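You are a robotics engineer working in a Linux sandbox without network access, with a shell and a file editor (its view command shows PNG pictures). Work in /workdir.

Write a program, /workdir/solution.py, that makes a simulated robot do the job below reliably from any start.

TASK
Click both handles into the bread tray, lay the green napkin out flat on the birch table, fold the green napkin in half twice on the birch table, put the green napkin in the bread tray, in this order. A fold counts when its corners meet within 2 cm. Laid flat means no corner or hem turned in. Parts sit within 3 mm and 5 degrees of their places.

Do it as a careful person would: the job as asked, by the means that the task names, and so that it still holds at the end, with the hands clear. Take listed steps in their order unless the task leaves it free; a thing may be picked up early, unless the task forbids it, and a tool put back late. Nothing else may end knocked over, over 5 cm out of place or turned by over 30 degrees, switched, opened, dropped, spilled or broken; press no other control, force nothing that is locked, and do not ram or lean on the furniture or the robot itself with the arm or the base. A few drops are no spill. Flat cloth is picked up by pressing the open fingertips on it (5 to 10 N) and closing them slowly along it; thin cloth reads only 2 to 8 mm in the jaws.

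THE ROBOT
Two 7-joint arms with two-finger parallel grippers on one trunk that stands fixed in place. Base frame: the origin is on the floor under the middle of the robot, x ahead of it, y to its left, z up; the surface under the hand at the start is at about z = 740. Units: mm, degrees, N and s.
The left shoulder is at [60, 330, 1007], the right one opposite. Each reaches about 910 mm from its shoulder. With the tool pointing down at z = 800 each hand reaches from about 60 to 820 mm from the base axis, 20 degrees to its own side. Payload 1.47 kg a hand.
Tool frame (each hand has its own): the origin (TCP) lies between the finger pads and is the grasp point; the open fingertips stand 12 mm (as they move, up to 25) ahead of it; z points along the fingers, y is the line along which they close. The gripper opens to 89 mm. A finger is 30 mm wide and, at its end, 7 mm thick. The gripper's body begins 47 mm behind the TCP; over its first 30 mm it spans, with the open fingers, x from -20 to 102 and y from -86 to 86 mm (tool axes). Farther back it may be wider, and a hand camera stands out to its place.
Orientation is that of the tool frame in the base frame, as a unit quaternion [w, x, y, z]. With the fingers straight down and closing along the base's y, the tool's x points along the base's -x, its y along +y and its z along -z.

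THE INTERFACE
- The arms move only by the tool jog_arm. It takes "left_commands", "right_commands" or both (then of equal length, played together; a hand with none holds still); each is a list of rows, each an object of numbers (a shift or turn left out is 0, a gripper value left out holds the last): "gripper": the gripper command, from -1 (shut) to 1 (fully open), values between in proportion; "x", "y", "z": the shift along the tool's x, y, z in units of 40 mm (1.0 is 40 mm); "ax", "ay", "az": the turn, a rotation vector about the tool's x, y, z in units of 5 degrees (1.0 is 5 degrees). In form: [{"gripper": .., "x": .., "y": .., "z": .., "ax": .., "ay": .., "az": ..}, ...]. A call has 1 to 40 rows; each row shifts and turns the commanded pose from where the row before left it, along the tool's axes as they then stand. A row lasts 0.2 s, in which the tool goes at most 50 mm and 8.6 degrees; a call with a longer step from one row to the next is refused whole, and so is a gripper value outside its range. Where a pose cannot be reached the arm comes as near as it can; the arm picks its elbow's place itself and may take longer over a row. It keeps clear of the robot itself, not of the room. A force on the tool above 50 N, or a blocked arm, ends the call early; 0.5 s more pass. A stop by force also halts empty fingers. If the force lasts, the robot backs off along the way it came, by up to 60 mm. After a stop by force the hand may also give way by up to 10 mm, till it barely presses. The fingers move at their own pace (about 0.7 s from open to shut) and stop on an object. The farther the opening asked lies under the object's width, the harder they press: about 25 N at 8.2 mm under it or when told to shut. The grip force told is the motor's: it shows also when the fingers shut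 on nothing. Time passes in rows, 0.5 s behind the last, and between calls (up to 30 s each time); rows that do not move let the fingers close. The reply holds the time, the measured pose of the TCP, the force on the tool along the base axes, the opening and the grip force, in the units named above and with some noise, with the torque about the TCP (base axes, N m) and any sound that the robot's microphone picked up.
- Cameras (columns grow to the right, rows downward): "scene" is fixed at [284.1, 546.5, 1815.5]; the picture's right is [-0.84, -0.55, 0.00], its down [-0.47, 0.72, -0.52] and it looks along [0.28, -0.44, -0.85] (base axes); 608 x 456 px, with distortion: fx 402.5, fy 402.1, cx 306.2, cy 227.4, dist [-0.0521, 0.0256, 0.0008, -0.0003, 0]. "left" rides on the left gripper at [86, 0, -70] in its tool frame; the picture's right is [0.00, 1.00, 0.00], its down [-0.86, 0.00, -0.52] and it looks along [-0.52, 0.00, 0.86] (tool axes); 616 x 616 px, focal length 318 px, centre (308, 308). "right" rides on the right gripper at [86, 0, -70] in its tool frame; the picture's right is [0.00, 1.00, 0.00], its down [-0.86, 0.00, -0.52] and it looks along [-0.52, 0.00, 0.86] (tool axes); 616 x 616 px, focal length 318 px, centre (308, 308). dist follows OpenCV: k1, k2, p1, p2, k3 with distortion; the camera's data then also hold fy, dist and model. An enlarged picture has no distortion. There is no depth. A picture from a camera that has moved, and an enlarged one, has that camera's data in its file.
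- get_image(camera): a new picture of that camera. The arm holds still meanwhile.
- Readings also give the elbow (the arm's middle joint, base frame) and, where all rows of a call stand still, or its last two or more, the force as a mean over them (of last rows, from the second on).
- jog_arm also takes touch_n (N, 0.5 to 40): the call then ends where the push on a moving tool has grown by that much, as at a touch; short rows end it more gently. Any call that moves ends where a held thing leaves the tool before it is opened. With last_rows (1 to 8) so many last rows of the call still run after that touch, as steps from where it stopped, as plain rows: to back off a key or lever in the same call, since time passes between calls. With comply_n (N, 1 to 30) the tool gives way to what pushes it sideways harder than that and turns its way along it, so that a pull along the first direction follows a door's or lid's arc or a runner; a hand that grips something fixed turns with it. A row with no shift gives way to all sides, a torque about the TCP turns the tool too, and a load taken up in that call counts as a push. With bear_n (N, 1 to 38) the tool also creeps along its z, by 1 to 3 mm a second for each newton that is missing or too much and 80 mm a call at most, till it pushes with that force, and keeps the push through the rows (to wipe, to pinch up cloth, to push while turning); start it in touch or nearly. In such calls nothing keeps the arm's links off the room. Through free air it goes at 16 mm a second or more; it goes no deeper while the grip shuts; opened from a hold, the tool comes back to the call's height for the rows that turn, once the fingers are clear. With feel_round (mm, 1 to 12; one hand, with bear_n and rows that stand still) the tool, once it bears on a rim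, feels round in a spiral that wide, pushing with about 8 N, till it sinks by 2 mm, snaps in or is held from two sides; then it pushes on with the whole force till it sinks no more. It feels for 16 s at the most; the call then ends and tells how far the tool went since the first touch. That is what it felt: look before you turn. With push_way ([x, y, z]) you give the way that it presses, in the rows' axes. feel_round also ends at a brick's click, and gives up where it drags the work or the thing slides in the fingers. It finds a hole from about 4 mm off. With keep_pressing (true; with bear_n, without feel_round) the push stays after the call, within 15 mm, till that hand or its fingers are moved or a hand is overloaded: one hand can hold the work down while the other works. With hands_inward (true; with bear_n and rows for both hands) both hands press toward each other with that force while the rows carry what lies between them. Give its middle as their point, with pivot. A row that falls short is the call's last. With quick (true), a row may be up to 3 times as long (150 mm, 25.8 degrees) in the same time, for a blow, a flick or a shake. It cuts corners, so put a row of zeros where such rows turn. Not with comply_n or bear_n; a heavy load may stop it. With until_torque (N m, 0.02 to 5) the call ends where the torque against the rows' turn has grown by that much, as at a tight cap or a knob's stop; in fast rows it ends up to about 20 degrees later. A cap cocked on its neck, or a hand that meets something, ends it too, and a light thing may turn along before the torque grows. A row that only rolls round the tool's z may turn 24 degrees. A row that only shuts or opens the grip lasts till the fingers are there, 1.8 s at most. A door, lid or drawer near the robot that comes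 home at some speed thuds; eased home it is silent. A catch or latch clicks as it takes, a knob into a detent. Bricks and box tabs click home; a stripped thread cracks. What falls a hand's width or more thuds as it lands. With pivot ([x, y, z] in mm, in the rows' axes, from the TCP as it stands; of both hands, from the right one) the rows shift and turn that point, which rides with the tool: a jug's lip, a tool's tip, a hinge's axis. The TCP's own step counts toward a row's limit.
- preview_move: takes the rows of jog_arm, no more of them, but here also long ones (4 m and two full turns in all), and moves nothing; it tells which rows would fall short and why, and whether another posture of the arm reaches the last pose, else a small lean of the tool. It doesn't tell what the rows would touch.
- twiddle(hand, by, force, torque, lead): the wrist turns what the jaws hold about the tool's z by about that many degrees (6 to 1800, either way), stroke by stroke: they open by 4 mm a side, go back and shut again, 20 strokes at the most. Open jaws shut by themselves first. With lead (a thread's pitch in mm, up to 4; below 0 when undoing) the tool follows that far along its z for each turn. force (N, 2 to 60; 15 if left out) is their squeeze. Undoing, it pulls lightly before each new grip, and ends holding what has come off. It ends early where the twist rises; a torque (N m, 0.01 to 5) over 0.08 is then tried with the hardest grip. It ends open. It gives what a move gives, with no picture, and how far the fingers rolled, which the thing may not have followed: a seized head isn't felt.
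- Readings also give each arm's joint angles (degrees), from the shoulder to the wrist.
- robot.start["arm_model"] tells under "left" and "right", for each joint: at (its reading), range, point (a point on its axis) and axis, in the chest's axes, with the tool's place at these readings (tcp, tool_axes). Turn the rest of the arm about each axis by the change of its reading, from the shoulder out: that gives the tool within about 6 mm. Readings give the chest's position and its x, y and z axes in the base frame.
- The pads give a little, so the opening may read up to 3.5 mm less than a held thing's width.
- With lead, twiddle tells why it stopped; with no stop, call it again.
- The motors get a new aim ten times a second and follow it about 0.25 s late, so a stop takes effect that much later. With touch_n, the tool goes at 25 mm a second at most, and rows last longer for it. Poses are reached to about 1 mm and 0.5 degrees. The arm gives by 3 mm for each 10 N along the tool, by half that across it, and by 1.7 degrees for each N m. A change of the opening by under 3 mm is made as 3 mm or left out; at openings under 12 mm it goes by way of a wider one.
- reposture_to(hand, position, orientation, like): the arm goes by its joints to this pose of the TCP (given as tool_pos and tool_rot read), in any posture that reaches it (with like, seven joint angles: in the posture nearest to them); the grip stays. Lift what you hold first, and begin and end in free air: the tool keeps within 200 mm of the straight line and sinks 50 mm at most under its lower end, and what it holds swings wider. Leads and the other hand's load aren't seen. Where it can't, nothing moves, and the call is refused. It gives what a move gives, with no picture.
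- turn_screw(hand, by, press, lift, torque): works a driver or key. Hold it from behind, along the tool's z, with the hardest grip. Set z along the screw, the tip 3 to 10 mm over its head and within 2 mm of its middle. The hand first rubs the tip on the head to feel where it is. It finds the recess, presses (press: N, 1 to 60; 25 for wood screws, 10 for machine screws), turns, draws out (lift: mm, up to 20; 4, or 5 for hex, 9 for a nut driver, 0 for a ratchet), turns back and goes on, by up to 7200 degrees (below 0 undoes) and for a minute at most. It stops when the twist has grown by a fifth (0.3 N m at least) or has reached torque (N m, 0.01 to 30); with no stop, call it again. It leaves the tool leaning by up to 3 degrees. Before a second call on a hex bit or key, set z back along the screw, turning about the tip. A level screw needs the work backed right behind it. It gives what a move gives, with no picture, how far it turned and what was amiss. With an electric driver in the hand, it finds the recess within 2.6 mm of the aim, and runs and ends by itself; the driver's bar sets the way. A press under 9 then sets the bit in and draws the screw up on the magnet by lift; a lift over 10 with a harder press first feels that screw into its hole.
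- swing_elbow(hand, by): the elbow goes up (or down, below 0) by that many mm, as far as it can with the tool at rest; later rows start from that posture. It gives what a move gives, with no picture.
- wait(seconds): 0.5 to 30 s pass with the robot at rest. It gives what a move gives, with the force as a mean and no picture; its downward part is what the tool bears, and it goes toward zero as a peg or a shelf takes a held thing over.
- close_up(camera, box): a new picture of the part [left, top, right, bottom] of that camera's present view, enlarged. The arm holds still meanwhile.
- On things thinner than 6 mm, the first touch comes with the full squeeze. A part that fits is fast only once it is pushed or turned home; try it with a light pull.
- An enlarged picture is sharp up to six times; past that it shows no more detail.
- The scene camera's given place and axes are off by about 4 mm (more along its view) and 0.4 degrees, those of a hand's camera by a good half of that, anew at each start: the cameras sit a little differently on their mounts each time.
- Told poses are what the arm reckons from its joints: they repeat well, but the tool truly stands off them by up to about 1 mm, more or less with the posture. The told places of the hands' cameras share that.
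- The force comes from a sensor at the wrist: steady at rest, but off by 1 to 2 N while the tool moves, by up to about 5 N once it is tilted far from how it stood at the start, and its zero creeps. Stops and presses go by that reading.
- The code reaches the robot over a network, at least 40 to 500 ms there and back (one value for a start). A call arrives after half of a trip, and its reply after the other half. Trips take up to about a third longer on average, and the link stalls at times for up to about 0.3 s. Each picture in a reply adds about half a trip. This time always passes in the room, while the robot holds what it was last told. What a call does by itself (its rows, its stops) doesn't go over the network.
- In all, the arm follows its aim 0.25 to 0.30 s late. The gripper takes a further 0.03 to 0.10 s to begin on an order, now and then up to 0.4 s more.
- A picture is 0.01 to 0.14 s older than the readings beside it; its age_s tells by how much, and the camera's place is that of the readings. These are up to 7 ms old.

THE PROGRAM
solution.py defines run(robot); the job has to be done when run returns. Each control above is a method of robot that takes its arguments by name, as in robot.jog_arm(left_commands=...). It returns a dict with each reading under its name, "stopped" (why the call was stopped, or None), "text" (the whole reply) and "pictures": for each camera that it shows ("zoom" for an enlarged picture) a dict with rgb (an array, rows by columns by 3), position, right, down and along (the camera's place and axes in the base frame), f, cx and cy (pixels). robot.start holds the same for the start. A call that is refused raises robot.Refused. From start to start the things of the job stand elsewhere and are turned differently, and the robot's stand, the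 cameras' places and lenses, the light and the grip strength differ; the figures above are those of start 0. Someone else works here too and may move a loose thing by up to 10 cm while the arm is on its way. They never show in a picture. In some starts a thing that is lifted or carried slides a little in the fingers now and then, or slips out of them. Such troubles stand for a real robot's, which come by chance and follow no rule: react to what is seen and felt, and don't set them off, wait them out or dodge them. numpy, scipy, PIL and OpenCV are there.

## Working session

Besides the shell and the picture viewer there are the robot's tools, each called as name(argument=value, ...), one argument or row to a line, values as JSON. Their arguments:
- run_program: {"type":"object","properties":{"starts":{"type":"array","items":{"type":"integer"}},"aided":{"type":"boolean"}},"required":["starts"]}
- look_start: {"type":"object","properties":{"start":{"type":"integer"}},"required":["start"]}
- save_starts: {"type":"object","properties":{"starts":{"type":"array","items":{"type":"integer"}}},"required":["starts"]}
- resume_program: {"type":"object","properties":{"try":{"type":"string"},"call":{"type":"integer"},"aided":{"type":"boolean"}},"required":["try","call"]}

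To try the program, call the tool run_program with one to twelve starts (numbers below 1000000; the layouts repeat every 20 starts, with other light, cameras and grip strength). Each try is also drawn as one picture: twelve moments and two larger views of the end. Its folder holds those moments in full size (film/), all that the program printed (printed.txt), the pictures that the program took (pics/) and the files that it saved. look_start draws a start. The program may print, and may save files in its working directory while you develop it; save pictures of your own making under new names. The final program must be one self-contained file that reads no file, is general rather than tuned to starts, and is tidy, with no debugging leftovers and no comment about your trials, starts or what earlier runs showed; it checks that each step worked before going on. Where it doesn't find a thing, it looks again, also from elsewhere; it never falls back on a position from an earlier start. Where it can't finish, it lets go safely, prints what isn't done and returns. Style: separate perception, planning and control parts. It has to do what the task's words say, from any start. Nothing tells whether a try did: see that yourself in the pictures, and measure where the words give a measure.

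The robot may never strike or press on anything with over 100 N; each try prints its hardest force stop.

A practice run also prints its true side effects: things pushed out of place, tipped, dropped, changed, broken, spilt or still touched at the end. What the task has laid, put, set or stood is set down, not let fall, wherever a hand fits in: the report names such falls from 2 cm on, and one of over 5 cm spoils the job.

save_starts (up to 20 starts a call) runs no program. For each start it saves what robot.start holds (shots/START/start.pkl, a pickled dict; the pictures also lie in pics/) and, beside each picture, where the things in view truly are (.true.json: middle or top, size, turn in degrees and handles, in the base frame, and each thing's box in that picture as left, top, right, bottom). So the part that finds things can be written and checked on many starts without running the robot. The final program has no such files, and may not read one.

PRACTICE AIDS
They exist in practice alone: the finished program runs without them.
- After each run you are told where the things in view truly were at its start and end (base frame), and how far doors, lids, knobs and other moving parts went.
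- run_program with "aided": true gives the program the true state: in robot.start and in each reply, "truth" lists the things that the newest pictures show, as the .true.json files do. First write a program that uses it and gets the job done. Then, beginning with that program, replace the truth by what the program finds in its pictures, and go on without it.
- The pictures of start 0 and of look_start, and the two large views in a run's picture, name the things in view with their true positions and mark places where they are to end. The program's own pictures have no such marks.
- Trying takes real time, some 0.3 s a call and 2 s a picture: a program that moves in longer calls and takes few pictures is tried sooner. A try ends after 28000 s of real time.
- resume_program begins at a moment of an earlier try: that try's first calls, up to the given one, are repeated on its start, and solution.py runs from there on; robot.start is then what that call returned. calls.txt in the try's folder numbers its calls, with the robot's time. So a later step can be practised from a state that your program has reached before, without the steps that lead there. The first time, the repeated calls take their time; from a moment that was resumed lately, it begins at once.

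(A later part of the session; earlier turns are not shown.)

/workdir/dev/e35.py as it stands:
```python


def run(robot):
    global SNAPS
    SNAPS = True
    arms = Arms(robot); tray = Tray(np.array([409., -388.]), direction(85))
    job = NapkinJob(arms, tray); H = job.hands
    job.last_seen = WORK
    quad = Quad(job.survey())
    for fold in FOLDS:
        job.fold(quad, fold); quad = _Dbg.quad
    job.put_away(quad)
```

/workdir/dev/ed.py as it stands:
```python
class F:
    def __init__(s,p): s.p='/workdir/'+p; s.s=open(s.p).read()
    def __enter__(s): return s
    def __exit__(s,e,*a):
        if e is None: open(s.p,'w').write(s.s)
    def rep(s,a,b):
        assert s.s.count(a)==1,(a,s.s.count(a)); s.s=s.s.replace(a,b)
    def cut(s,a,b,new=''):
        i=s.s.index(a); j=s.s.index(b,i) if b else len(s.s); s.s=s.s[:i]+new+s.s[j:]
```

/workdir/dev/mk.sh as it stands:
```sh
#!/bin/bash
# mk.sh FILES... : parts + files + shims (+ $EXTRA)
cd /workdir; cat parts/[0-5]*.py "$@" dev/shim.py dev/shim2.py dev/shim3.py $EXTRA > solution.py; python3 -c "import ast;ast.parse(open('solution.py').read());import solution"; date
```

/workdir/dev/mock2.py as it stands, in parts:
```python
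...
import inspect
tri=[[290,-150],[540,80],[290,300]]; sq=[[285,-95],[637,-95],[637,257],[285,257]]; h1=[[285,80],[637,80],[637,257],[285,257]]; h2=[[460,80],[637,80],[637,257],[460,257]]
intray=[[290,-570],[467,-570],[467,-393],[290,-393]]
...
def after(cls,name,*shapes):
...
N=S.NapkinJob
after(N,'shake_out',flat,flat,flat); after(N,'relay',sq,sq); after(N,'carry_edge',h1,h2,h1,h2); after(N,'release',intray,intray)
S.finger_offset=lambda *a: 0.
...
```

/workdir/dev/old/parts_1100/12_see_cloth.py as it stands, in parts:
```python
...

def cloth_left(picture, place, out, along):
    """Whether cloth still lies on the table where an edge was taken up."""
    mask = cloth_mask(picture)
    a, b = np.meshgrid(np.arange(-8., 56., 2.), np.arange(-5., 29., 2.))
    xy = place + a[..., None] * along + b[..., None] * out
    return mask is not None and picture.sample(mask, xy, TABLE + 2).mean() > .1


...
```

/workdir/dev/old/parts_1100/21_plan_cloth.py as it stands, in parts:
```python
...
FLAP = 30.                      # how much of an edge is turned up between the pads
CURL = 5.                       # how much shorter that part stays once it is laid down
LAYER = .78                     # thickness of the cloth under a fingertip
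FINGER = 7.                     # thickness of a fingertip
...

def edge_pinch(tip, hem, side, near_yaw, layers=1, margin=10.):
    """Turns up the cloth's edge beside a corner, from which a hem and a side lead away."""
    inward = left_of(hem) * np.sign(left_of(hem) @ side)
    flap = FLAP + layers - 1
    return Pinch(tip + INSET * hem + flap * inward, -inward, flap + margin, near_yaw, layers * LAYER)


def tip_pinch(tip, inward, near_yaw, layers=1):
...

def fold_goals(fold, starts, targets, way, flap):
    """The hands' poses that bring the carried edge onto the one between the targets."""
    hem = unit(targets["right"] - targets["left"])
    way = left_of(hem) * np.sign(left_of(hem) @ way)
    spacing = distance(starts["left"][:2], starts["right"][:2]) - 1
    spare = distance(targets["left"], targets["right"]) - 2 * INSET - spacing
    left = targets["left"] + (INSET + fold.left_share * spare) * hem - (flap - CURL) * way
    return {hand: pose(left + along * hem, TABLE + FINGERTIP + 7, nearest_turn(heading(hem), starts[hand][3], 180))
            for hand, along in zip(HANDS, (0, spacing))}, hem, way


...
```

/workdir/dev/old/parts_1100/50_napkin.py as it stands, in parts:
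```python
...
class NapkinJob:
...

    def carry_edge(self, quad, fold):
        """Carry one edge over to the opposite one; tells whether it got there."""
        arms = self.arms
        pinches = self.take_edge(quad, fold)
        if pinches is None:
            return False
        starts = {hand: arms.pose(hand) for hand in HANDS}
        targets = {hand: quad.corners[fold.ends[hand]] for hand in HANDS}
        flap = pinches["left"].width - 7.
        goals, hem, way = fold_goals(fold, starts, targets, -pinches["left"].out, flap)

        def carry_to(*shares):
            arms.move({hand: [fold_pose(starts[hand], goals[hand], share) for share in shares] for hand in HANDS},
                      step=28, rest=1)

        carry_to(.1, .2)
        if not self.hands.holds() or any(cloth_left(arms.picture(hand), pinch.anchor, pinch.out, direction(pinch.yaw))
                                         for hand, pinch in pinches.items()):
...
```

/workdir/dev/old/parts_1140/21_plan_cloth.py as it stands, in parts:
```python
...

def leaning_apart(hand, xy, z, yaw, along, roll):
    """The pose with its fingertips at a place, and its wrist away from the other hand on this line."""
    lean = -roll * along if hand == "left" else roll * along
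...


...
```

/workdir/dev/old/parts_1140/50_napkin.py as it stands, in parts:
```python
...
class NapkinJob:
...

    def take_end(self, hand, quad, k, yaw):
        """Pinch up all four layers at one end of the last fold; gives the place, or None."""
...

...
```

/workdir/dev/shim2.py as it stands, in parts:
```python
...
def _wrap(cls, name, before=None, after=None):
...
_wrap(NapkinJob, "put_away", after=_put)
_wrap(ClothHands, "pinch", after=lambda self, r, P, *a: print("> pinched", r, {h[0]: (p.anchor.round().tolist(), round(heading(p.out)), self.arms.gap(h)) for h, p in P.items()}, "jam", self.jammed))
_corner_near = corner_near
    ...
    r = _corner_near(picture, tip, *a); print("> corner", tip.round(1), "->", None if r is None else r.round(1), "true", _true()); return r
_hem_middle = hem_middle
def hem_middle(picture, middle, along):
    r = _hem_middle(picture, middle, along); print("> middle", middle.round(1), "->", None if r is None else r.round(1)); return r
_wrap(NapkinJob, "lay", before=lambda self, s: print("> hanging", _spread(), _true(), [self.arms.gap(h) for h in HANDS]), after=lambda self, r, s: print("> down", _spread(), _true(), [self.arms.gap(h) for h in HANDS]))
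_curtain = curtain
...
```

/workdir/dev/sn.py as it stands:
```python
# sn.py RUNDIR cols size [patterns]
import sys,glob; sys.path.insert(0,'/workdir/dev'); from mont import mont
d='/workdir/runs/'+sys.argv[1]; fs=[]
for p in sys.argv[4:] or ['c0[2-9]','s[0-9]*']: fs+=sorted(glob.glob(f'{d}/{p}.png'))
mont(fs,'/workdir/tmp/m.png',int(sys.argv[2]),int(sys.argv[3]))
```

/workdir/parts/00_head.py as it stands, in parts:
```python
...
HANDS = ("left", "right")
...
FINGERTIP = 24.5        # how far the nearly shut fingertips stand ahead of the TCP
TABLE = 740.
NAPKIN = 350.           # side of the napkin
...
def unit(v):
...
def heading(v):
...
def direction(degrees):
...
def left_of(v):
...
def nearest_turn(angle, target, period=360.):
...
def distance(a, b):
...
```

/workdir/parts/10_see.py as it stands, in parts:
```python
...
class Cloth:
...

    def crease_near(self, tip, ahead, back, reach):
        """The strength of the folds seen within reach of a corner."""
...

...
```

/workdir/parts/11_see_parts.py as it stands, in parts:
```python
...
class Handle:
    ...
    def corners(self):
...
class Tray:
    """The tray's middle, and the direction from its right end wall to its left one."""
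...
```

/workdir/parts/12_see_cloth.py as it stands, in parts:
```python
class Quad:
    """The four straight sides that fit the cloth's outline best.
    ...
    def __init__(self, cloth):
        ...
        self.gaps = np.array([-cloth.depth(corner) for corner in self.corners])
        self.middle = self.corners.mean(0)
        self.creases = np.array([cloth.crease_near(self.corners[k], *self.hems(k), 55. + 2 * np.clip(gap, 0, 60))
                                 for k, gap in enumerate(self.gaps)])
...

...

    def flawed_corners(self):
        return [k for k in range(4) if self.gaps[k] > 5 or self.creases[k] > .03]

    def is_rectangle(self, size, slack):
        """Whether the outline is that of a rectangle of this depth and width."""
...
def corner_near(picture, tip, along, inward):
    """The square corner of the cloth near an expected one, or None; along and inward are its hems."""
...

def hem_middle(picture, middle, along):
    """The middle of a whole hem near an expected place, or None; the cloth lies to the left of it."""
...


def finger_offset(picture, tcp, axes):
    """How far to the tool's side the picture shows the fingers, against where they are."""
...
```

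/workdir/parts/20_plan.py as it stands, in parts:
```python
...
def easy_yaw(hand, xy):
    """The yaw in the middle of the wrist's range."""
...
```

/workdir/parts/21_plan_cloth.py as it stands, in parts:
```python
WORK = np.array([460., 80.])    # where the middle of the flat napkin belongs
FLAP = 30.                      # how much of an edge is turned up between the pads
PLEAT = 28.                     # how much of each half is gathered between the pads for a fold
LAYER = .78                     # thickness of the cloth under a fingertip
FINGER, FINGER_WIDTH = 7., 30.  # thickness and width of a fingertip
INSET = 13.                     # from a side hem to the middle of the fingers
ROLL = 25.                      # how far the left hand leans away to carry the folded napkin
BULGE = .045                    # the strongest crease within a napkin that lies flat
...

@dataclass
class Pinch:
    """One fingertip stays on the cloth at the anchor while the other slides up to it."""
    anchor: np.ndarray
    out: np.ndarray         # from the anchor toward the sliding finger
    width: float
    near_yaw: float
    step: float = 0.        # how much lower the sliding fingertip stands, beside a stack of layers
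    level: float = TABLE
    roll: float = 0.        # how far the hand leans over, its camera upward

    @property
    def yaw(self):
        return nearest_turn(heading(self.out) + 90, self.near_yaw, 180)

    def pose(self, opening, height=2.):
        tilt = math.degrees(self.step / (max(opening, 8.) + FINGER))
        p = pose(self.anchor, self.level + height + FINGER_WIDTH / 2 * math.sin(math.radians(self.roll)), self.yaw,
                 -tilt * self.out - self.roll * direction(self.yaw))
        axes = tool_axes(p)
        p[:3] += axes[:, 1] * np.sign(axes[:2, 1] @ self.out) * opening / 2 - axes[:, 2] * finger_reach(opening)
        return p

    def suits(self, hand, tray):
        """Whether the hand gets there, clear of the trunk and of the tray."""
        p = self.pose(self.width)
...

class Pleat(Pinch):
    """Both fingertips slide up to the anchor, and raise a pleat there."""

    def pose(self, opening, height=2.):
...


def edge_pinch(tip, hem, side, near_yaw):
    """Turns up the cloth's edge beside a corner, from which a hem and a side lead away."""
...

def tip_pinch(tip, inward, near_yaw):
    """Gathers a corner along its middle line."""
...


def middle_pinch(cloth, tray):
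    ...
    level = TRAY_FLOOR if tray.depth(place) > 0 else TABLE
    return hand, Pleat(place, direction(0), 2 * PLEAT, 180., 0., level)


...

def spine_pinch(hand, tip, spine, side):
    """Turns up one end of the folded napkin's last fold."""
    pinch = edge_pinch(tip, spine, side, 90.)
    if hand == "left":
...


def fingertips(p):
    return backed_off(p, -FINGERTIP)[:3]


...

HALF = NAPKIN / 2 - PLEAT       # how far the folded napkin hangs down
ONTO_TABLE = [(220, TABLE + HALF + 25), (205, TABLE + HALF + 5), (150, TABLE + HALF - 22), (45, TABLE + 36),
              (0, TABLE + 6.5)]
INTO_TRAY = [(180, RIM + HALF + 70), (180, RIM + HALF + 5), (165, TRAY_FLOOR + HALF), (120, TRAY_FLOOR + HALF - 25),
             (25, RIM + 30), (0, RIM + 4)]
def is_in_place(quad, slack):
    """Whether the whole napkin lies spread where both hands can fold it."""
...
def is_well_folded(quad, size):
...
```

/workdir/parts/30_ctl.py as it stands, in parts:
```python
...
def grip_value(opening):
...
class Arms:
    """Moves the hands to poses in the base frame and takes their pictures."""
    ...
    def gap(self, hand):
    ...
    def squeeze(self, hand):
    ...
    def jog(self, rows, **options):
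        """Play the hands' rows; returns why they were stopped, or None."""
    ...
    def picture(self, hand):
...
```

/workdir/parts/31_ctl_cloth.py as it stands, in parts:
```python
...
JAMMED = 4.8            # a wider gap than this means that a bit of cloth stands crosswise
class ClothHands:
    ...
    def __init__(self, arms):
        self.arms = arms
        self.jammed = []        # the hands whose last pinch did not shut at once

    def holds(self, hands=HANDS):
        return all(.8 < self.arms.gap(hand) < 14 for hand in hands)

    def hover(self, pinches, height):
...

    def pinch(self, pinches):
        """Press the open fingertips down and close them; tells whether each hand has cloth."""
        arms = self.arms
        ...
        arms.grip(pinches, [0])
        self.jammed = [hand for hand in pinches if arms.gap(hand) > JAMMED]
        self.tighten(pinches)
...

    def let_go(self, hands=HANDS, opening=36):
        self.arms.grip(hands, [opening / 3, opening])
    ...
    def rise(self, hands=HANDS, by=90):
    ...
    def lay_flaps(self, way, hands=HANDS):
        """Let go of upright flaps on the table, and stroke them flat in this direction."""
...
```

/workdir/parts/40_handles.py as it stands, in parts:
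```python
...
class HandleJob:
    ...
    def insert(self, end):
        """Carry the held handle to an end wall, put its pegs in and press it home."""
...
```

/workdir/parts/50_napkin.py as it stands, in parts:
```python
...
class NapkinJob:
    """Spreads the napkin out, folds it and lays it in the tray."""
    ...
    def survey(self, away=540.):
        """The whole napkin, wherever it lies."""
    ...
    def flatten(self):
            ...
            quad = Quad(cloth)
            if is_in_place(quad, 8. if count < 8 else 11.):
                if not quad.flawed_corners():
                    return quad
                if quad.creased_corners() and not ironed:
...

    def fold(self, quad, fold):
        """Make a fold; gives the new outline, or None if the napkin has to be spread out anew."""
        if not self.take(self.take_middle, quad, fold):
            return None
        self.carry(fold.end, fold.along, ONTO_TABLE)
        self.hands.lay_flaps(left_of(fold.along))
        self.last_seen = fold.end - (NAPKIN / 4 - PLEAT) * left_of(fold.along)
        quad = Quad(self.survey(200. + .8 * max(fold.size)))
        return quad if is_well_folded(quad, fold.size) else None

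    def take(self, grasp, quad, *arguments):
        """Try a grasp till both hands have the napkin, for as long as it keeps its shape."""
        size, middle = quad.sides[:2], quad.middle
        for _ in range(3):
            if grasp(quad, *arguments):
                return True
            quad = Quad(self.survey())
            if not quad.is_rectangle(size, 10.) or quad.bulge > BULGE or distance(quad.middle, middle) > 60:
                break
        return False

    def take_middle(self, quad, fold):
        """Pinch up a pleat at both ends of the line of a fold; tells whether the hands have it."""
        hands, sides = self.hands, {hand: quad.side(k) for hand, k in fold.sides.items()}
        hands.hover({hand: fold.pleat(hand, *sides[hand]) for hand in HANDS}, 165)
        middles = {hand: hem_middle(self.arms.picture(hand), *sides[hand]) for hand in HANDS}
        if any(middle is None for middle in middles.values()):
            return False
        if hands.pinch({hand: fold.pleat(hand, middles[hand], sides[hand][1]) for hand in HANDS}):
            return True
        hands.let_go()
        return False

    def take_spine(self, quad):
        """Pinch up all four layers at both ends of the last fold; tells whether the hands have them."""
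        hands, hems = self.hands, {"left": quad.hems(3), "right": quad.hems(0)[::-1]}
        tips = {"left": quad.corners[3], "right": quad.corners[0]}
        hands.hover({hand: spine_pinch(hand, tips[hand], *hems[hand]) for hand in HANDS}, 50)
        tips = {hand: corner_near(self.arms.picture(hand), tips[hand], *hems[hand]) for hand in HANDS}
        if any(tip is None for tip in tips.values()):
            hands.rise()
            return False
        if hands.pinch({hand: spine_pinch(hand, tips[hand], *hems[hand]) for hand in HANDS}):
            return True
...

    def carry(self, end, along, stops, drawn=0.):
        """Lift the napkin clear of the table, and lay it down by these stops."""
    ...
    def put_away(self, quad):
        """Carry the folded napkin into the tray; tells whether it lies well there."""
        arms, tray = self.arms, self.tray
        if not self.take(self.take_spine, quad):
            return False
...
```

```bash
cd /workdir; cp -r parts dev/old/parts_B2; python3 - <<'E'
import sys; sys.path.insert(0,'dev')
from ed import F
def old(p,a,b):
    s=open('dev/old/parts_1100/'+p).read(); return s[s.index(a):s.index(b)]
with F('parts/21_plan_cloth.py') as f:
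    f.rep("WORK = np.array([460., 80.])    #","WORK = np.array([460., 110.])   #")
    f.rep('''PLEAT = 28.                     # how much of each half is gathered between the pads for a fold
''','''CURL = 5.                       # how much shorter that part stays once it is laid down
''')
    f.cut('''class Pleat(Pinch)''','''def tip_pinch''','''def edge_pinch(tip, hem, side, near_yaw, layers=1, margin=10.):
    """Turns up the cloth's edge beside a corner, from which a hem and a side lead away."""
    inward = left_of(hem) * np.sign(left_of(hem) @ side)
    return Pinch(tip + INSET * hem + FLAP * inward, -inward, FLAP + margin, near_yaw, layers * LAYER)


''')
    f.rep("Pleat(place, direction(0), 2 * PLEAT, 180., 0., level)","Pinch(place - 28 * direction(0), direction(0), 56., 180., 0., level)")
    f.cut('''@dataclass
class Fold:''','''def spine_pinch''','''@dataclass
class Fold:
    """For each hand, the number of the corner that it takes and of the one that it lays it on."""
    starts: dict
    ends: dict
    layers: int
    left_share: float       # the left hand's share of a difference in the two hems' lengths
    size: tuple             # depth and width of the result

    def hems(self, quad):
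        """For each hand, the directions from its corner to the other hand's and to its goal."""
        return {hand: tuple(unit(quad.corners[k] - quad.corners[self.starts[hand]])
                            for k in (self.starts[other], self.ends[hand])) for hand, other in (HANDS, HANDS[::-1])}

    def pinch(self, quad, hand, tip, margin):
        hem, side = self.hems(quad)[hand]
        return edge_pinch(tip, hem, side, nearest_turn(heading(hem), easy_yaw(hand, tip)), self.layers, margin)


QUARTER = (NAPKIN / 2 + 2, NAPKIN / 2 + 2)
FOLDS = [Fold({"right": 3, "left": 2}, {"right": 0, "left": 1}, 1, .5, (NAPKIN + 2, NAPKIN / 2 + 2)),
         Fold({"right": 0, "left": 3}, {"right": 1, "left": 2}, 2, 1., QUARTER)]


'''+old('21_plan_cloth.py','def fold_goals','def leaning_apart').replace(", way, flap)",", way)").replace("(flap - CURL)","(FLAP - CURL)"))
    f.cut('''    pinch = edge_pinch(tip, spine, side, 90.)''','''def fingertips''','''    pinch = edge_pinch(tip, spine, side, 90., 4)
    return replace(pinch, anchor=pinch.anchor + 4 * spine, roll=ROLL) if hand == "left" else pinch


''')
    f.cut('''HALF = NAPKIN''','''INTO_TRAY''','''HALF = NAPKIN / 2 - 20          # how far the folded napkin hangs down
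''')
with F('parts/12_see_cloth.py') as f:
    f.cut('def hem_middle','def finger_offset',old('12_see_cloth.py','def cloth_left','def finger_offset'))
    f.rep('''        self.middle = self.corners.mean(0)
''','''        self.tips = np.array([cloth.tip_width(self.corners[k], unit(sum(self.hems(k)))) for k in range(4)])
        self.middle = self.corners.mean(0)
''')
    f.rep('''    def flawed_corners(self):
        return [k for k in range(4) if self.gaps[k] > 5 or self.creases[k] > .03]
''','''    def flawed_corners(self, slack):
        """The corners that are turned in: too short, blunt or creased."""
        return [k for k in range(4) if self.gaps[k] > (slack if self.tips[k] < 16 else 5.5) or self.creases[k] > .03]
''')
with F('parts/10_see.py') as f:
    f.rep('''    def crease_near(''','''    def tip_width(self, corner, inward):
        """How wide the outermost 2 mm of the outline are at a corner."""
        depths = (self.outline - corner) @ inward
        return float(np.ptp(self.outline[depths < depths.min() + 2] @ left_of(inward)))

    def crease_near(''')
with F('parts/50_napkin.py') as f:
    f.rep('''            if is_in_place(quad, 8. if count < 8 else 11.):
                if not quad.flawed_corners():
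''','''            slack = min(7.5 + count / 3, 11.)
            if is_in_place(quad, slack):
                if not quad.flawed_corners(slack):
''')
    f.cut('''    def fold(self''','''    def take_spine''','''    def fold(self, quad, fold):
        """Make a fold; gives the new outline, or None if the napkin has to be spread out anew."""
        if not self.insist(self.carry_edge, quad, fold):
            return None
        quad = Quad(self.survey(200. + .8 * max(fold.size)))
        return quad if is_well_folded(quad, fold.size) else None

    def insist(self, step, quad, *arguments):
        """Try a step till it works, for as long as the napkin keeps its shape; tells whether it did."""
        size, middle = quad.sides[:2], quad.middle
        for _ in range(4):
            if step(quad, *arguments):
                return True
            quad = Quad(self.survey())
            if not quad.is_rectangle(size, 10.) or quad.bulge > BULGE or distance(quad.middle, middle) > 60:
                break
        return False

    def take_edge(self, quad, fold):
        """Pinch up one edge of the flat or folded napkin at its two corners; gives the pinches, or None."""
        hands, hems = self.hands, fold.hems(quad)
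        tips = {hand: quad.corners[fold.starts[hand]] for hand in HANDS}
        pinches, free = {}, HANDS
        for _ in range(3):
            hands.hover({hand: fold.pinch(quad, hand, tips[hand], 10.) for hand in free}, 45)
            tips.update({hand: corner_near(self.arms.picture(hand), tips[hand], *hems[hand]) for hand in free})
            if any(tip is None for tip in tips.values()):
                hands.rise(free)
                break
            pinches.update({hand: fold.pinch(quad, hand, tips[hand], 7.) for hand in free})
            hands.pinch({hand: pinches[hand] for hand in free})
            free = [hand for hand in free if not hands.holds([hand], fold.layers > 1 and hand == "right")]
            if not free:
                return pinches
            hands.lay_flaps(-hems["left"][1], free)
        if len(free) == 1:
            hands.lay_flaps(-hems["left"][1], [hand for hand in HANDS if hand not in free])
        return None

'''+old('50_napkin.py','    def carry_edge','    def take_end').replace('''        flap = pinches["left"].width - 7.
''','').replace(", flap)",")"))
    f.rep("self.take(self.take_spine, quad)","self.insist(self.take_spine, quad)")
with F('parts/31_ctl_cloth.py') as f:
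    f.rep('''    def holds(self, hands=HANDS):
        return all(.8 < self.arms.gap(hand) < 14 for hand in hands)
''','''    def holds(self, hands=HANDS, tightly=False):
        """Whether the hands have cloth; only jaws that are tightly shut are sure to hold every layer of it."""
        return all(.8 < self.arms.gap(hand) < (JAMMED if tightly else 14) for hand in hands)
''')
with F('dev/shim2.py') as f:
    f.cut("_hem_middle =","_wrap(NapkinJob, \"lay\"")
E
sed -n '/def take_spine/,/^def do_job/p' parts/50_napkin.py >/dev/null; cat dev/mock.py | head -60
```

```text
"""Kinematic stand-in for the robot: catches coding errors only."""
import sys, os, pickle, numpy as np, cv2, importlib.util
from scipy.spatial.transform import Rotation as Ro
spec=importlib.util.spec_from_file_location('sol','/workdir/solution.py'); S=importlib.util.module_from_spec(spec); sys.modules['sol']=S; spec.loader.exec_module(S)
class Mock:
    class Refused(Exception): pass
    def __init__(s, shapes, start=1):
        s.start=pickle.load(open(f'/workdir/shots/{start}/start.pkl','rb')); s.r=dict(s.start); s.shapes=shapes; s.k=-1; s.t=0
        s.P={h:np.array(s.r[h+'_tool_pos']) for h in S.HANDS}
        s.R={h:Ro.from_quat(np.roll(s.r[h+'_tool_rot'],-1)).as_matrix() for h in S.HANDS}
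        s.gap={h:88.9 for h in S.HANDS}; s.j7={h:s.r[h+'_joint angles'][6] for h in S.HANDS}
    def out(s,stopped=None,pics={}):
        r=dict(s.r); r['time']=s.t; r['stopped']=stopped; r['pictures']=pics; r['text']=''
        for h in S.HANDS:
            r[h+'_tool_pos']=s.P[h].tolist(); r[h+'_tool_rot']=np.roll(Ro.from_matrix(s.R[h]).as_quat(),1).tolist()
            r[h+'_finger_gap']=s.gap[h]; r[h+'_gripper_force']=25 if s.gap[h]<3 else 0; r[h+'_joint angles']=[0]*6+[s.j7[h]]
        return r
    def jog_arm(s,left_commands=None,right_commands=None,**kw):
        if left_commands and right_commands: assert len(left_commands)==len(right_commands)
        for h,rows in (('left',left_commands),('right',right_commands)):
            if rows is None: continue
            assert 1<=len(rows)<=40
            if 'touch_n' in kw: rows=rows[:len(rows)//2+1]
            for w in rows:
                d=np.array([w.get(k,0) for k in 'xyz'])*40; a=np.array([w.get('a'+k,0) for k in 'xyz'])*5
                q=3 if kw.get('quick') else 1
                assert np.linalg.norm(d)<=50*q and np.linalg.norm(a)<=8.6*q,(d,a)
                e0=S.easy_yaw(h,s.P[h])
                s.P[h]=s.P[h]+s.R[h]@d; s.R[h]=s.R[h]@Ro.from_rotvec(a,degrees=True).as_matrix()
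                s.j7[h]+=(-a[2]-(S.easy_yaw(h,s.P[h])-e0))*(1 if h=='left' else -1)
                if abs(s.j7[h])>172: print('!WRIST',h,s.j7[h])
                z=s.R[h][:,2]; o=s.P[h]-247*z-S.SHOULDER[h]; w_=np.hypot(o@z,np.linalg.norm(o-(o@z)*z)-76)
                if w_>640: print('!REACH',h,s.P[h].round(),round(w_))
                if 'gripper' in w: assert -1<=w['gripper']<=1; s.gap[h]=max(2.,(w['gripper']+1)*44.45)
            n=len(rows)
        s.t+=.5+.2*n
        return s.out('touch' if 'touch_n' in kw else None)
    def wait(s,seconds): s.t+=seconds; return s.out()
    def render(s,h,box=None):
        R=s.R[h]; d=dict(position=s.P[h]+R@[86,0,-70],right=R[:,1],down=R@[-.856,0,-.517],along=R@[-.517,0,.856],f=318.,cx=308.,cy=308.)
        if box: k=616/(box[2]-box[0]); d.update(f=318*k,cx=(308-box[0])*k,cy=(308-box[1])*k)
        d['rgb']=np.zeros((616,616,3),np.uint8)+np.uint8([200,162,115])
        p=S.Picture(d); sh=np.array(s.shapes[min(s.k,len(s.shapes)-1)],float)
        cv2.fillPoly(d['rgb'],[(p.pixels(np.c_[sh,np.full(len(sh),741)])*16).astype(np.int32)],(70,95,70),cv2.LINE_AA,4)
        return d
    def get_image(s,camera): s.k+=1; return s.out(pics={camera:s.render(camera)})
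    def close_up(s,camera,box): return dict(stopped=None,text='',pictures={'zoom':s.render(camera,box)})
def go(shapes,start=1):
    os.makedirs('/workdir/tmp/mock',exist_ok=True); os.chdir('/workdir/tmp/mock'); S.run(Mock(shapes,start))
heap=[[420,220],[600,200],[580,340],[430,350]]
wedge=[[430,390],[330,100],[430,-20],[530,90]]
half=[[660,220],[660,-80],[400,-100],[360,230]]
flat=[[680,240],[680,-100],[340,-100],[340,240]]
if __name__=='__main__': go([heap,wedge,half,flat])
```

```bash
cd /workdir; python3 - <<'E'
import sys; sys.path.insert(0,'dev')
from ed import F
with F('dev/mock2.py') as f:
    f.cut("sq=[[285,-95]","intray=","sq=[[285,-65],[637,-65],[637,287],[285,287]]; h1=[[285,-65],[637,-65],[637,112],[285,112]]; h2=[[460,-65],[637,-65],[637,112],[460,112]]\n")
    f.rep("after(N,'release',intray,intray)","after(N,'carry',intray,intray)")
E
bash dev/mk.sh; python3 dev/mock2.py 2>&1 | tail -5; grep -v "^    #" tmp/mock/log.txt | cut -c1-150 | tail -22; bash dev/mk.sh dev/e35.py
```

```text
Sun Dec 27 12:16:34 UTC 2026
real 4 s; ! flat t=122 ! fold1 True t=157  ! fold2 True t=190  ! put False t=219  ! flat t=281 ! fold1 True t=316  ! fold2 True t=349  ! put True t=378 
q  t=316 [[284, -65], [637, -65], [637, 112], [285, 112]] sides [353. 177. 352. 177.] gaps [1. 1. 1. 1.] waves [0. 0. 0. 0.] cr [0. 0. 0. 0.] bulge 0
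! fold1 True t=316 
> corner [285.  112.2] -> [285.  112.7] true None
> corner [284.5 -65.1] -> [285.  -65.6] true None
> pinched True {'l': ([315.0, 100.0], 180, 2.0), 'r': ([315.0, -53.0], 180, 2.0)} jam []
> corner [637.2 112.2] -> [636.7 112.7] true None
> corner [637.3 -65.2] -> [636.8 -65.7] true None
c15 left area 0.26 true None None
q  t=349 [[460, -65], [637, -65], [637, 112], [460, 112]] sides [177. 177. 178. 177.] gaps [1. 0. 1. 1.] waves [0. 0. 0. 0.] cr [0. 0. 0. 0.] bulge 0
! fold2 True t=349 
> put_away
> corner [459.7 112.2] -> [459.7 111.7] true None
> corner [459.7 -65.1] -> [459.7 -65.6] true None
> pinched True {'l': ([490.0, 95.0], 180, 2.0), 'r': ([490.0, -53.0], 180, 2.0)} jam []
> curtain (90.0, 997.0)  None [2.0, 2.0]
> curtain (180, 997.0)  None [2.0, 2.0]
> curtain (180, 932.0)  None [2.0, 2.0]
> laid  None [2.0, 2.0]
c16 right area 0.24 true None None
q  t=378 [[292, -568], [465, -568], [465, -395], [292, -395]] sides [172. 173. 173. 173.] gaps [1. 0. 1. 1.] waves [0. 0. 0. 0.] cr [0. 0. 0. 0.] bulg
in tray True
! put True t=378 
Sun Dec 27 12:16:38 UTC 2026
```

resume_program(
  try="050_start2",
  call=107,
  aided=true,
)

```text
start 2: the program ran to its end; ended at 410 s after 83 calls; force stops 0; side effects: none; picture: runs/058_start2/film.png
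truly, at the start (base frame, mm): bread tray middle [408.0, -388.0, 756.0], turned -95.0 degrees; brass handle middle [631.0, -459.0, 779.0], turned -175.0 degrees; brass handle middle [620.0, -339.0, 779.0], turned -175.0 degrees; green napkin middle [501.0, 321.0, 761.0], its own corners [[408.0, 286.0, 741.0], [465.0, 387.0, 741.0], [472.0, 339.0, 752.0], [552.0, 218.0, 741.0]], 21% lying open; birch table top [646.0, -330.0, 740.0], turned -90.0 degrees; bread tray top [408.0, -388.0, 748.0], turned -95.0 degrees
truly, at the end (base frame, mm): bread tray middle [409.0, -388.0, 756.0], turned -95.0 degrees; brass handle middle [398.0, -516.0, 785.0], turned -95.0 degrees; brass handle middle [419.0, -260.0, 785.0], turned -94.0 degrees; green napkin middle [415.0, -366.0, 756.0], its own corners [[525.0, -357.0, 751.0], [476.0, -463.0, 761.0], [475.0, -479.0, 753.0], [515.0, -399.0, 749.0]], 29% lying open; birch table top [646.0, -330.0, 740.0], turned -90.0 degrees; bread tray top [409.0, -388.0, 748.0], turned -95.0 degrees; handle block middle [625.0, -399.0, 753.0], turned -85.0 degrees
real 862 s; ! fold1 True t=311 [[1,4,0]] [[-10,-1,-9]] ! fold2 True t=365 21 [[-12,-6,16],[-9,-8,0],[-6,-4,0]] ! put False t=407 132 [[-49,-106,10],[-50,-122,2],[-10,-42,-2]]
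```

```bash
cd /workdir/runs/058_start2; grep -v "^    #" log.txt | grep -v "> corner" | cut -c1-200; grep -i "short\|stopp\|heard" log.txt | cut -c1-300; python3 ../../dev/sn.py 058_start2 5 380
```

```text
c01 left area 0.99 true [[281, 255, 744], [278, -101, 741], [625, -99, 748], [626, 255, 752]] 0.99
q  t=248 [[273, -100], [624, -96], [623, 250], [275, 250]] sides [351. 346. 348. 350.] gaps [ 4.  2. -2.  3.] waves [2. 2. 2. 3.] cr [18. 15. 15. 16.] bulge 15
> pinched True {'l': ([608.0, 223.0], 90, 10.4), 'r': ([293.0, 222.0], 90, 10.4)} jam ['left', 'right']
c02 left area 0.50 true [[285, -95, 750], [275, -96, 741], [628, -96, 741], [629, -92, 741]] 0.51
q  t=311 [[273, -93], [625, -93], [626, 84], [272, 78]] sides [352. 177. 354. 172.] gaps [2. 2. 3. 1.] waves [1. 1. 1. 2.] cr [23. 22. 15. 16.] bulge 18
! fold1 True t=311 [[1,4,0]] [[-10,-1,-9]]
> pinched True {'l': ([303.0, 64.0], -179, 3.3), 'r': ([306.0, -86.0], -179, 2.2)} jam []
c03 left area 0.26 true [[638, -86, 741], [626, -92, 757], [629, -94, 741], [632, -90, 741]] 0.26
q  t=365 [[450, -96], [631, -95], [629, 82], [456, 84]] sides [182. 177. 173. 180.] gaps [3. 5. 1. 5.] waves [1. 3. 1. 2.] cr [19. 55. 18. 21.] bulge 21
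! fold2 True t=365 21 [[-12,-6,16],[-9,-8,0],[-6,-4,0]]
> put_away
> pinched True {'l': ([492.0, 68.0], 178, 4.1), 'r': ([485.0, -88.0], 178, 10.0)} jam ['right']
> curtain (90.0, 997.0) 18 [[-11, 0, 14], [-8, -7, -1], [-6, -4, -1]] [[641, -89, 742], [630, -89, 756], [633, -96, 741], [635, -93, 741]] [4.1, 10.0]
> curtain (180, 997.0) 95 [[8, -77, 48], [-6, -89, 33], [-17, -22, -20]] [[580, -13, 803], [588, -90, 851], [574, -102, 836], [563, -35, 783]] [2.2, 10.0]
> curtain (180, 932.0) 111 [[-7, -82, 47], [-32, -94, 31], [-38, -4, -25]] [[539, -386, 804], [532, -468, 851], [507, -480, 835], [501, -390, 779]] [2.2, 10.0]
> laid 130 [[-47, -105, 10], [-48, -121, 2], [-9, -41, -2]] [[524, -358, 751], [477, -463, 761], [476, -479, 753], [515, -399, 749]] [2.2, 10.0]
c04 right area 0.29 true [[525, -357, 751], [476, -463, 761], [475, -479, 753], [515, -399, 749]] 0.29
q  t=407 [[301, -475], [474, -466], [540, -270], [319, -293]] sides [173. 207. 222. 183.] gaps [10. -3. 38.  2.] waves [57. 28. 16.  3.] cr [ 25.  30. 128.  24.] bulge 35
! put False t=407 132 [[-49,-106,10],[-50,-122,2],[-10,-42,-2]]
```

View /workdir/tmp/m.png

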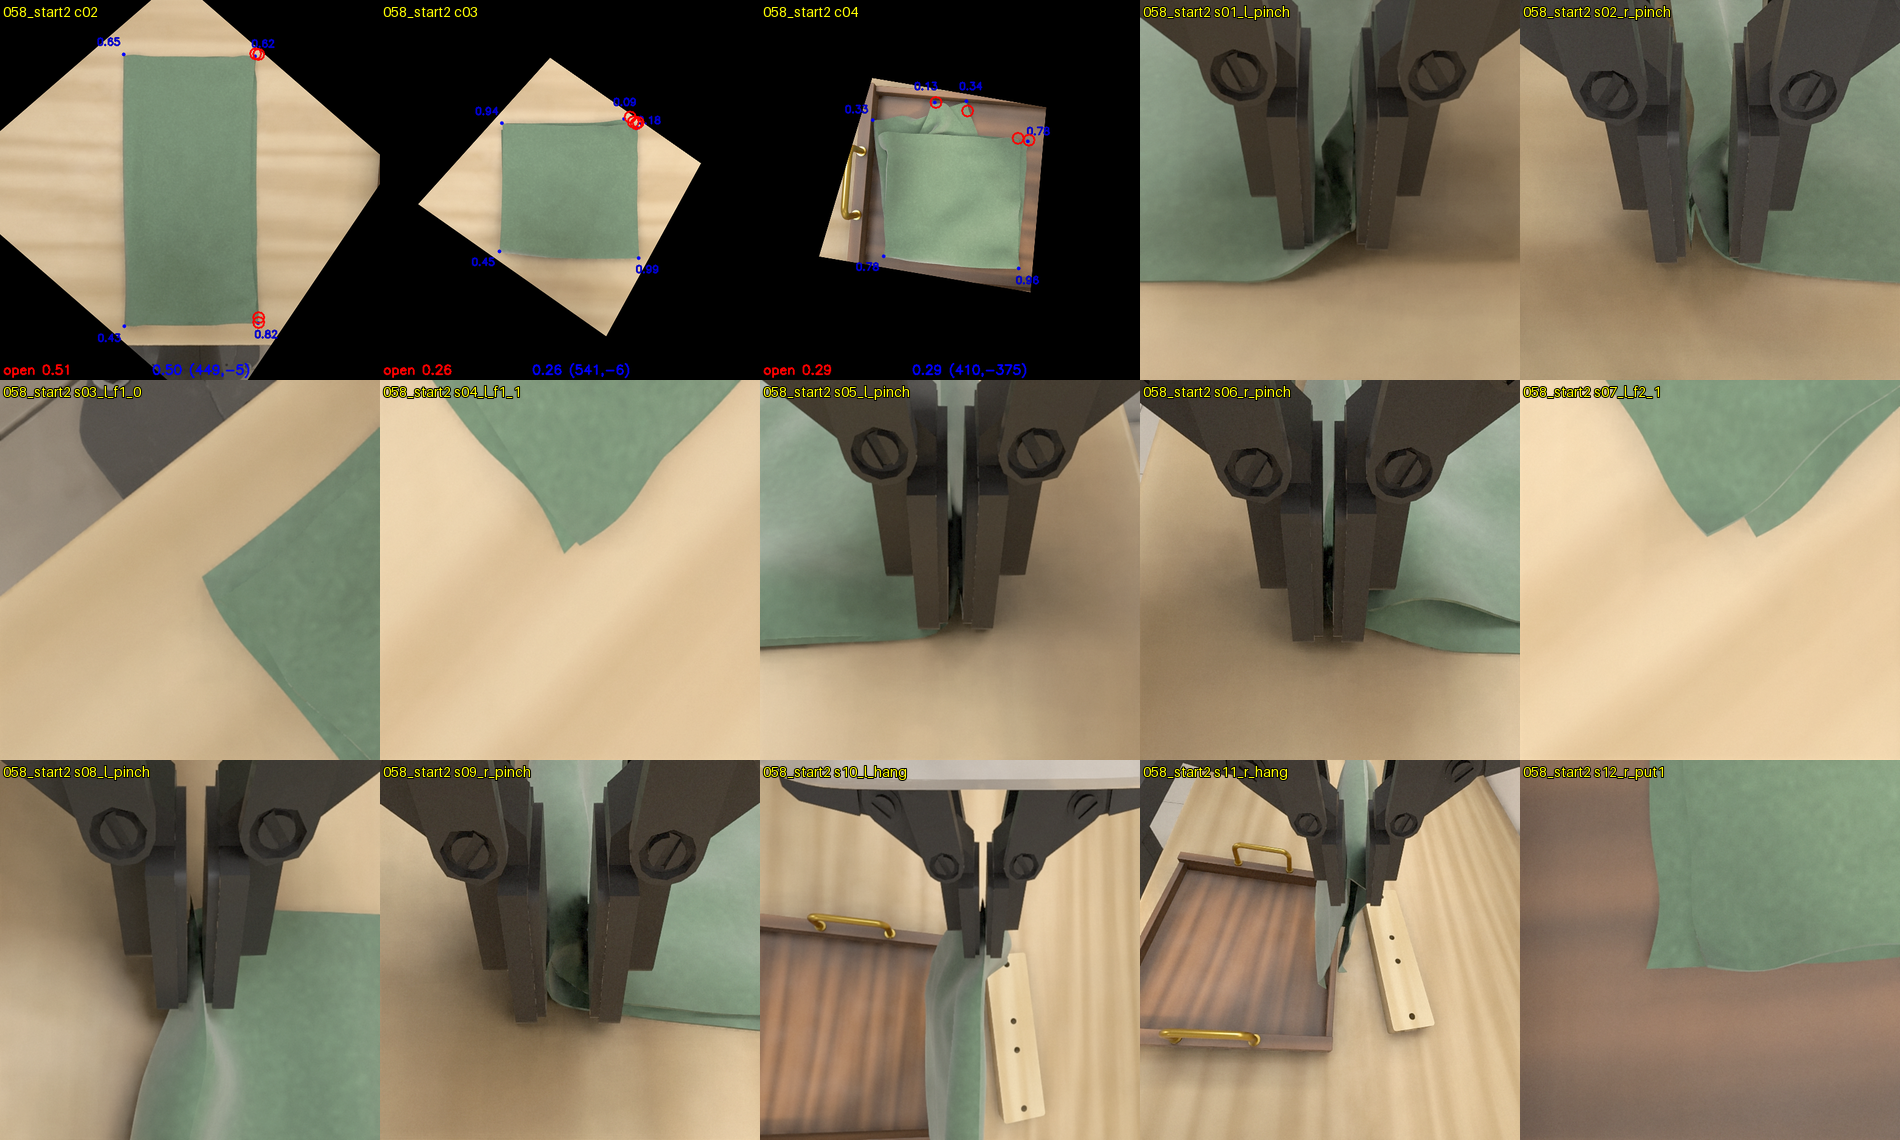

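```bash
cd /workdir; python3 - <<'E'
import sys; sys.path.insert(0,'dev')
from ed import F
with F('parts/31_ctl_cloth.py') as f:
    f.rep('''    def pinch(self, pinches):
        """Press the open fingertips down and close them; tells whether each hand has cloth."""''','''    def pinch(self, pinches, layered=()):
        """Press the open fingertips down and close them; tells whether each hand has cloth.

        A hand that has to hold loose layers shuts anew above any bit of cloth that has jammed crosswise."""''')
    f.cut('''        self.jammed = [hand for hand in pinches''','''    def let_go''','''        self.jammed = self.jammed - set(pinches) | {hand for hand in pinches if arms.gap(hand) > JAMMED}
        self._shut_anew([hand for hand in pinches if hand in layered and hand in self.jammed], 7.)
        for _ in range(2):
            self._shut_anew([hand for hand in pinches if arms.squeeze(hand) < 15], 0.)
        return self.holds(pinches) and self.holds([hand for hand in pinches if hand in layered], tightly=True)

    def _shut_anew(self, hands, higher):
        if hands:
            self.arms.jog({hand: [{"gripper": grip_value(self.arms.gap(hand) + 5)}, {"z": -higher / 40}, {},
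                                  {"gripper": -1.}] for hand in hands})

    def flap(self, hand):
        """How much of the edge the hand holds: less if a jammed bit has since slid out."""
        return FLAP - 13. * (hand in self.jammed and self.arms.gap(hand) < JAMMED)

''')
    f.rep("self.jammed = []        #","self.jammed = set()     #")
with F('parts/21_plan_cloth.py') as f:
    f.rep("def edge_pinch(tip, hem, side, near_yaw, layers=1, margin=10.):","def edge_pinch(tip, hem, side, near_yaw, layers=1, margin=10., flap=FLAP):")
    f.rep("tip + INSET * hem + FLAP * inward, -inward, FLAP + margin,","tip + INSET * hem + flap * inward, -inward, flap + margin,")
    f.rep("edge_pinch(tip, spine, side, 90., 4)","edge_pinch(tip, spine, side, 90., 4, flap=40.)")
    f.rep("def fold_goals(fold, starts, targets, way):","def fold_goals(fold, starts, targets, way, flaps):")
    f.rep('''(INSET + fold.left_share * spare) * hem - (FLAP - CURL) * way
    return {hand: pose(left + along * hem, TABLE + FINGERTIP + 7, nearest_turn(heading(hem), starts[hand][3], 180))
''','''(INSET + fold.left_share * spare) * hem
    return {hand: pose(left + along * hem - (flaps[hand] - CURL) * way, TABLE + FINGERTIP + 7,
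                       nearest_turn(heading(hem), starts[hand][3], 180))
''')
    f.rep("HALF = NAPKIN / 2 - 20 ","HALF = NAPKIN / 2 - 30 ")
    f.rep("    layers: int\n","    layers: int\n    layered: tuple          # the hand whose corner consists of loose layers\n")
    f.rep("1, .5, (NAPKIN","1, (), .5, (NAPKIN"); f.rep("2, 1., QUARTER",'2, ("right",), 1., QUARTER')
with F('parts/50_napkin.py') as f:
    f.rep('''            hands.pinch({hand: pinches[hand] for hand in free})
            free = [hand for hand in free if not hands.holds([hand], fold.layers > 1 and hand == "right")]
''','''            hands.pinch({hand: pinches[hand] for hand in free}, fold.layered)
            free = [hand for hand in free if not hands.holds([hand], hand in fold.layered)]
''')
    f.rep('''targets, -pinches["left"].out)''','''targets, -pinches["left"].out, dict.fromkeys(HANDS, FLAP))''')
    f.rep('''fold_goals(fold, starts, targets, way)''','''fold_goals(fold, starts, targets, way, {hand: self.hands.flap(hand) for hand in HANDS})''')
    f.cut('''        if hands.pinch({hand: spine_pinch''','''    def carry(''','''        pinches = {hand: spine_pinch(hand, tips[hand], *hems[hand]) for hand in HANDS}
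        if hands.pinch(pinches, ["right"]) and self.arms.gap("right") > 3.3 * LAYER:
            return True
        hands.let_go()
        return False

''')
with F('dev/shim2.py') as f:
    f.rep('"jam", self.jammed)','"jam", sorted(self.jammed & set(P)))')
E
cat > dev/e36.py <<'E'


def run(robot):
    global SNAPS
    SNAPS = True
    arms = Arms(robot); tray = Tray(np.array([409., -388.]), direction(85))
    job = NapkinJob(arms, tray); H = job.hands
    job.last_seen = np.array([540., 0.])
    job.put_away(Quad(job.survey(340.)))
E
bash dev/mk.sh dev/e36.py; grep -n "> put_away" -B6 runs/058_start2/log.txt | cut -c1-80; sed -n 150,175p runs/058_start2/calls.txt | tr '\n' ';'
```

```text
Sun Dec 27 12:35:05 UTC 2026
49-    #56 t=360.2 jog_arm {'bear_n': 6} | l [596.7, 62.7, 759.9, 269.8, 0.3, -0
50-    #57 t=361.6 jog_arm  | l [596.5, 63.5, 847.2, 269.8, 0.7, -0.1] F[-0.2, -
51-    #58 t=365.8 jog_arm  | l [484.2, 28.9, 991.1, 144.8, 12.1, -8.5] F[-0.3, 
52-c03 left area 0.26 true [[638, -86, 741], [626, -92, 757], [629, -94, 741], [
53-q  t=365 [[450, -96], [631, -95], [629, 82], [456, 84]] sides [182. 177. 173.
54-! fold2 True t=365 21 [[-12,-6,16],[-9,-8,0],[-6,-4,0]]
55:> put_away
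150 337.1 s close_up;151 339.2 s jog_arm;152 339.5 s get_image;153 340.1 s get_image;154 343.9 s jog_arm;155 344.2 s get_image;156 344.8 s get_image;157 347.3 s jog_arm;158 348.9 s jog_arm;159 350.2 s jog_arm;160 352.6 s jog_arm;161 354.9 s jog_arm;162 356.1 s jog_arm;163 360.2 s jog_arm;164 361.6 s jog_arm;165 365.8 s jog_arm;166 366.2 s get_image;167 366.8 s close_up;168 367.4 s close_up;169 371.7 s jog_arm;170 372.0 s get_image;171 372.5 s get_image;172 374.6 s jog_arm;173 378.2 s jog_arm;174 379.6 s jog_arm;175 380.9 s jog_arm;
```

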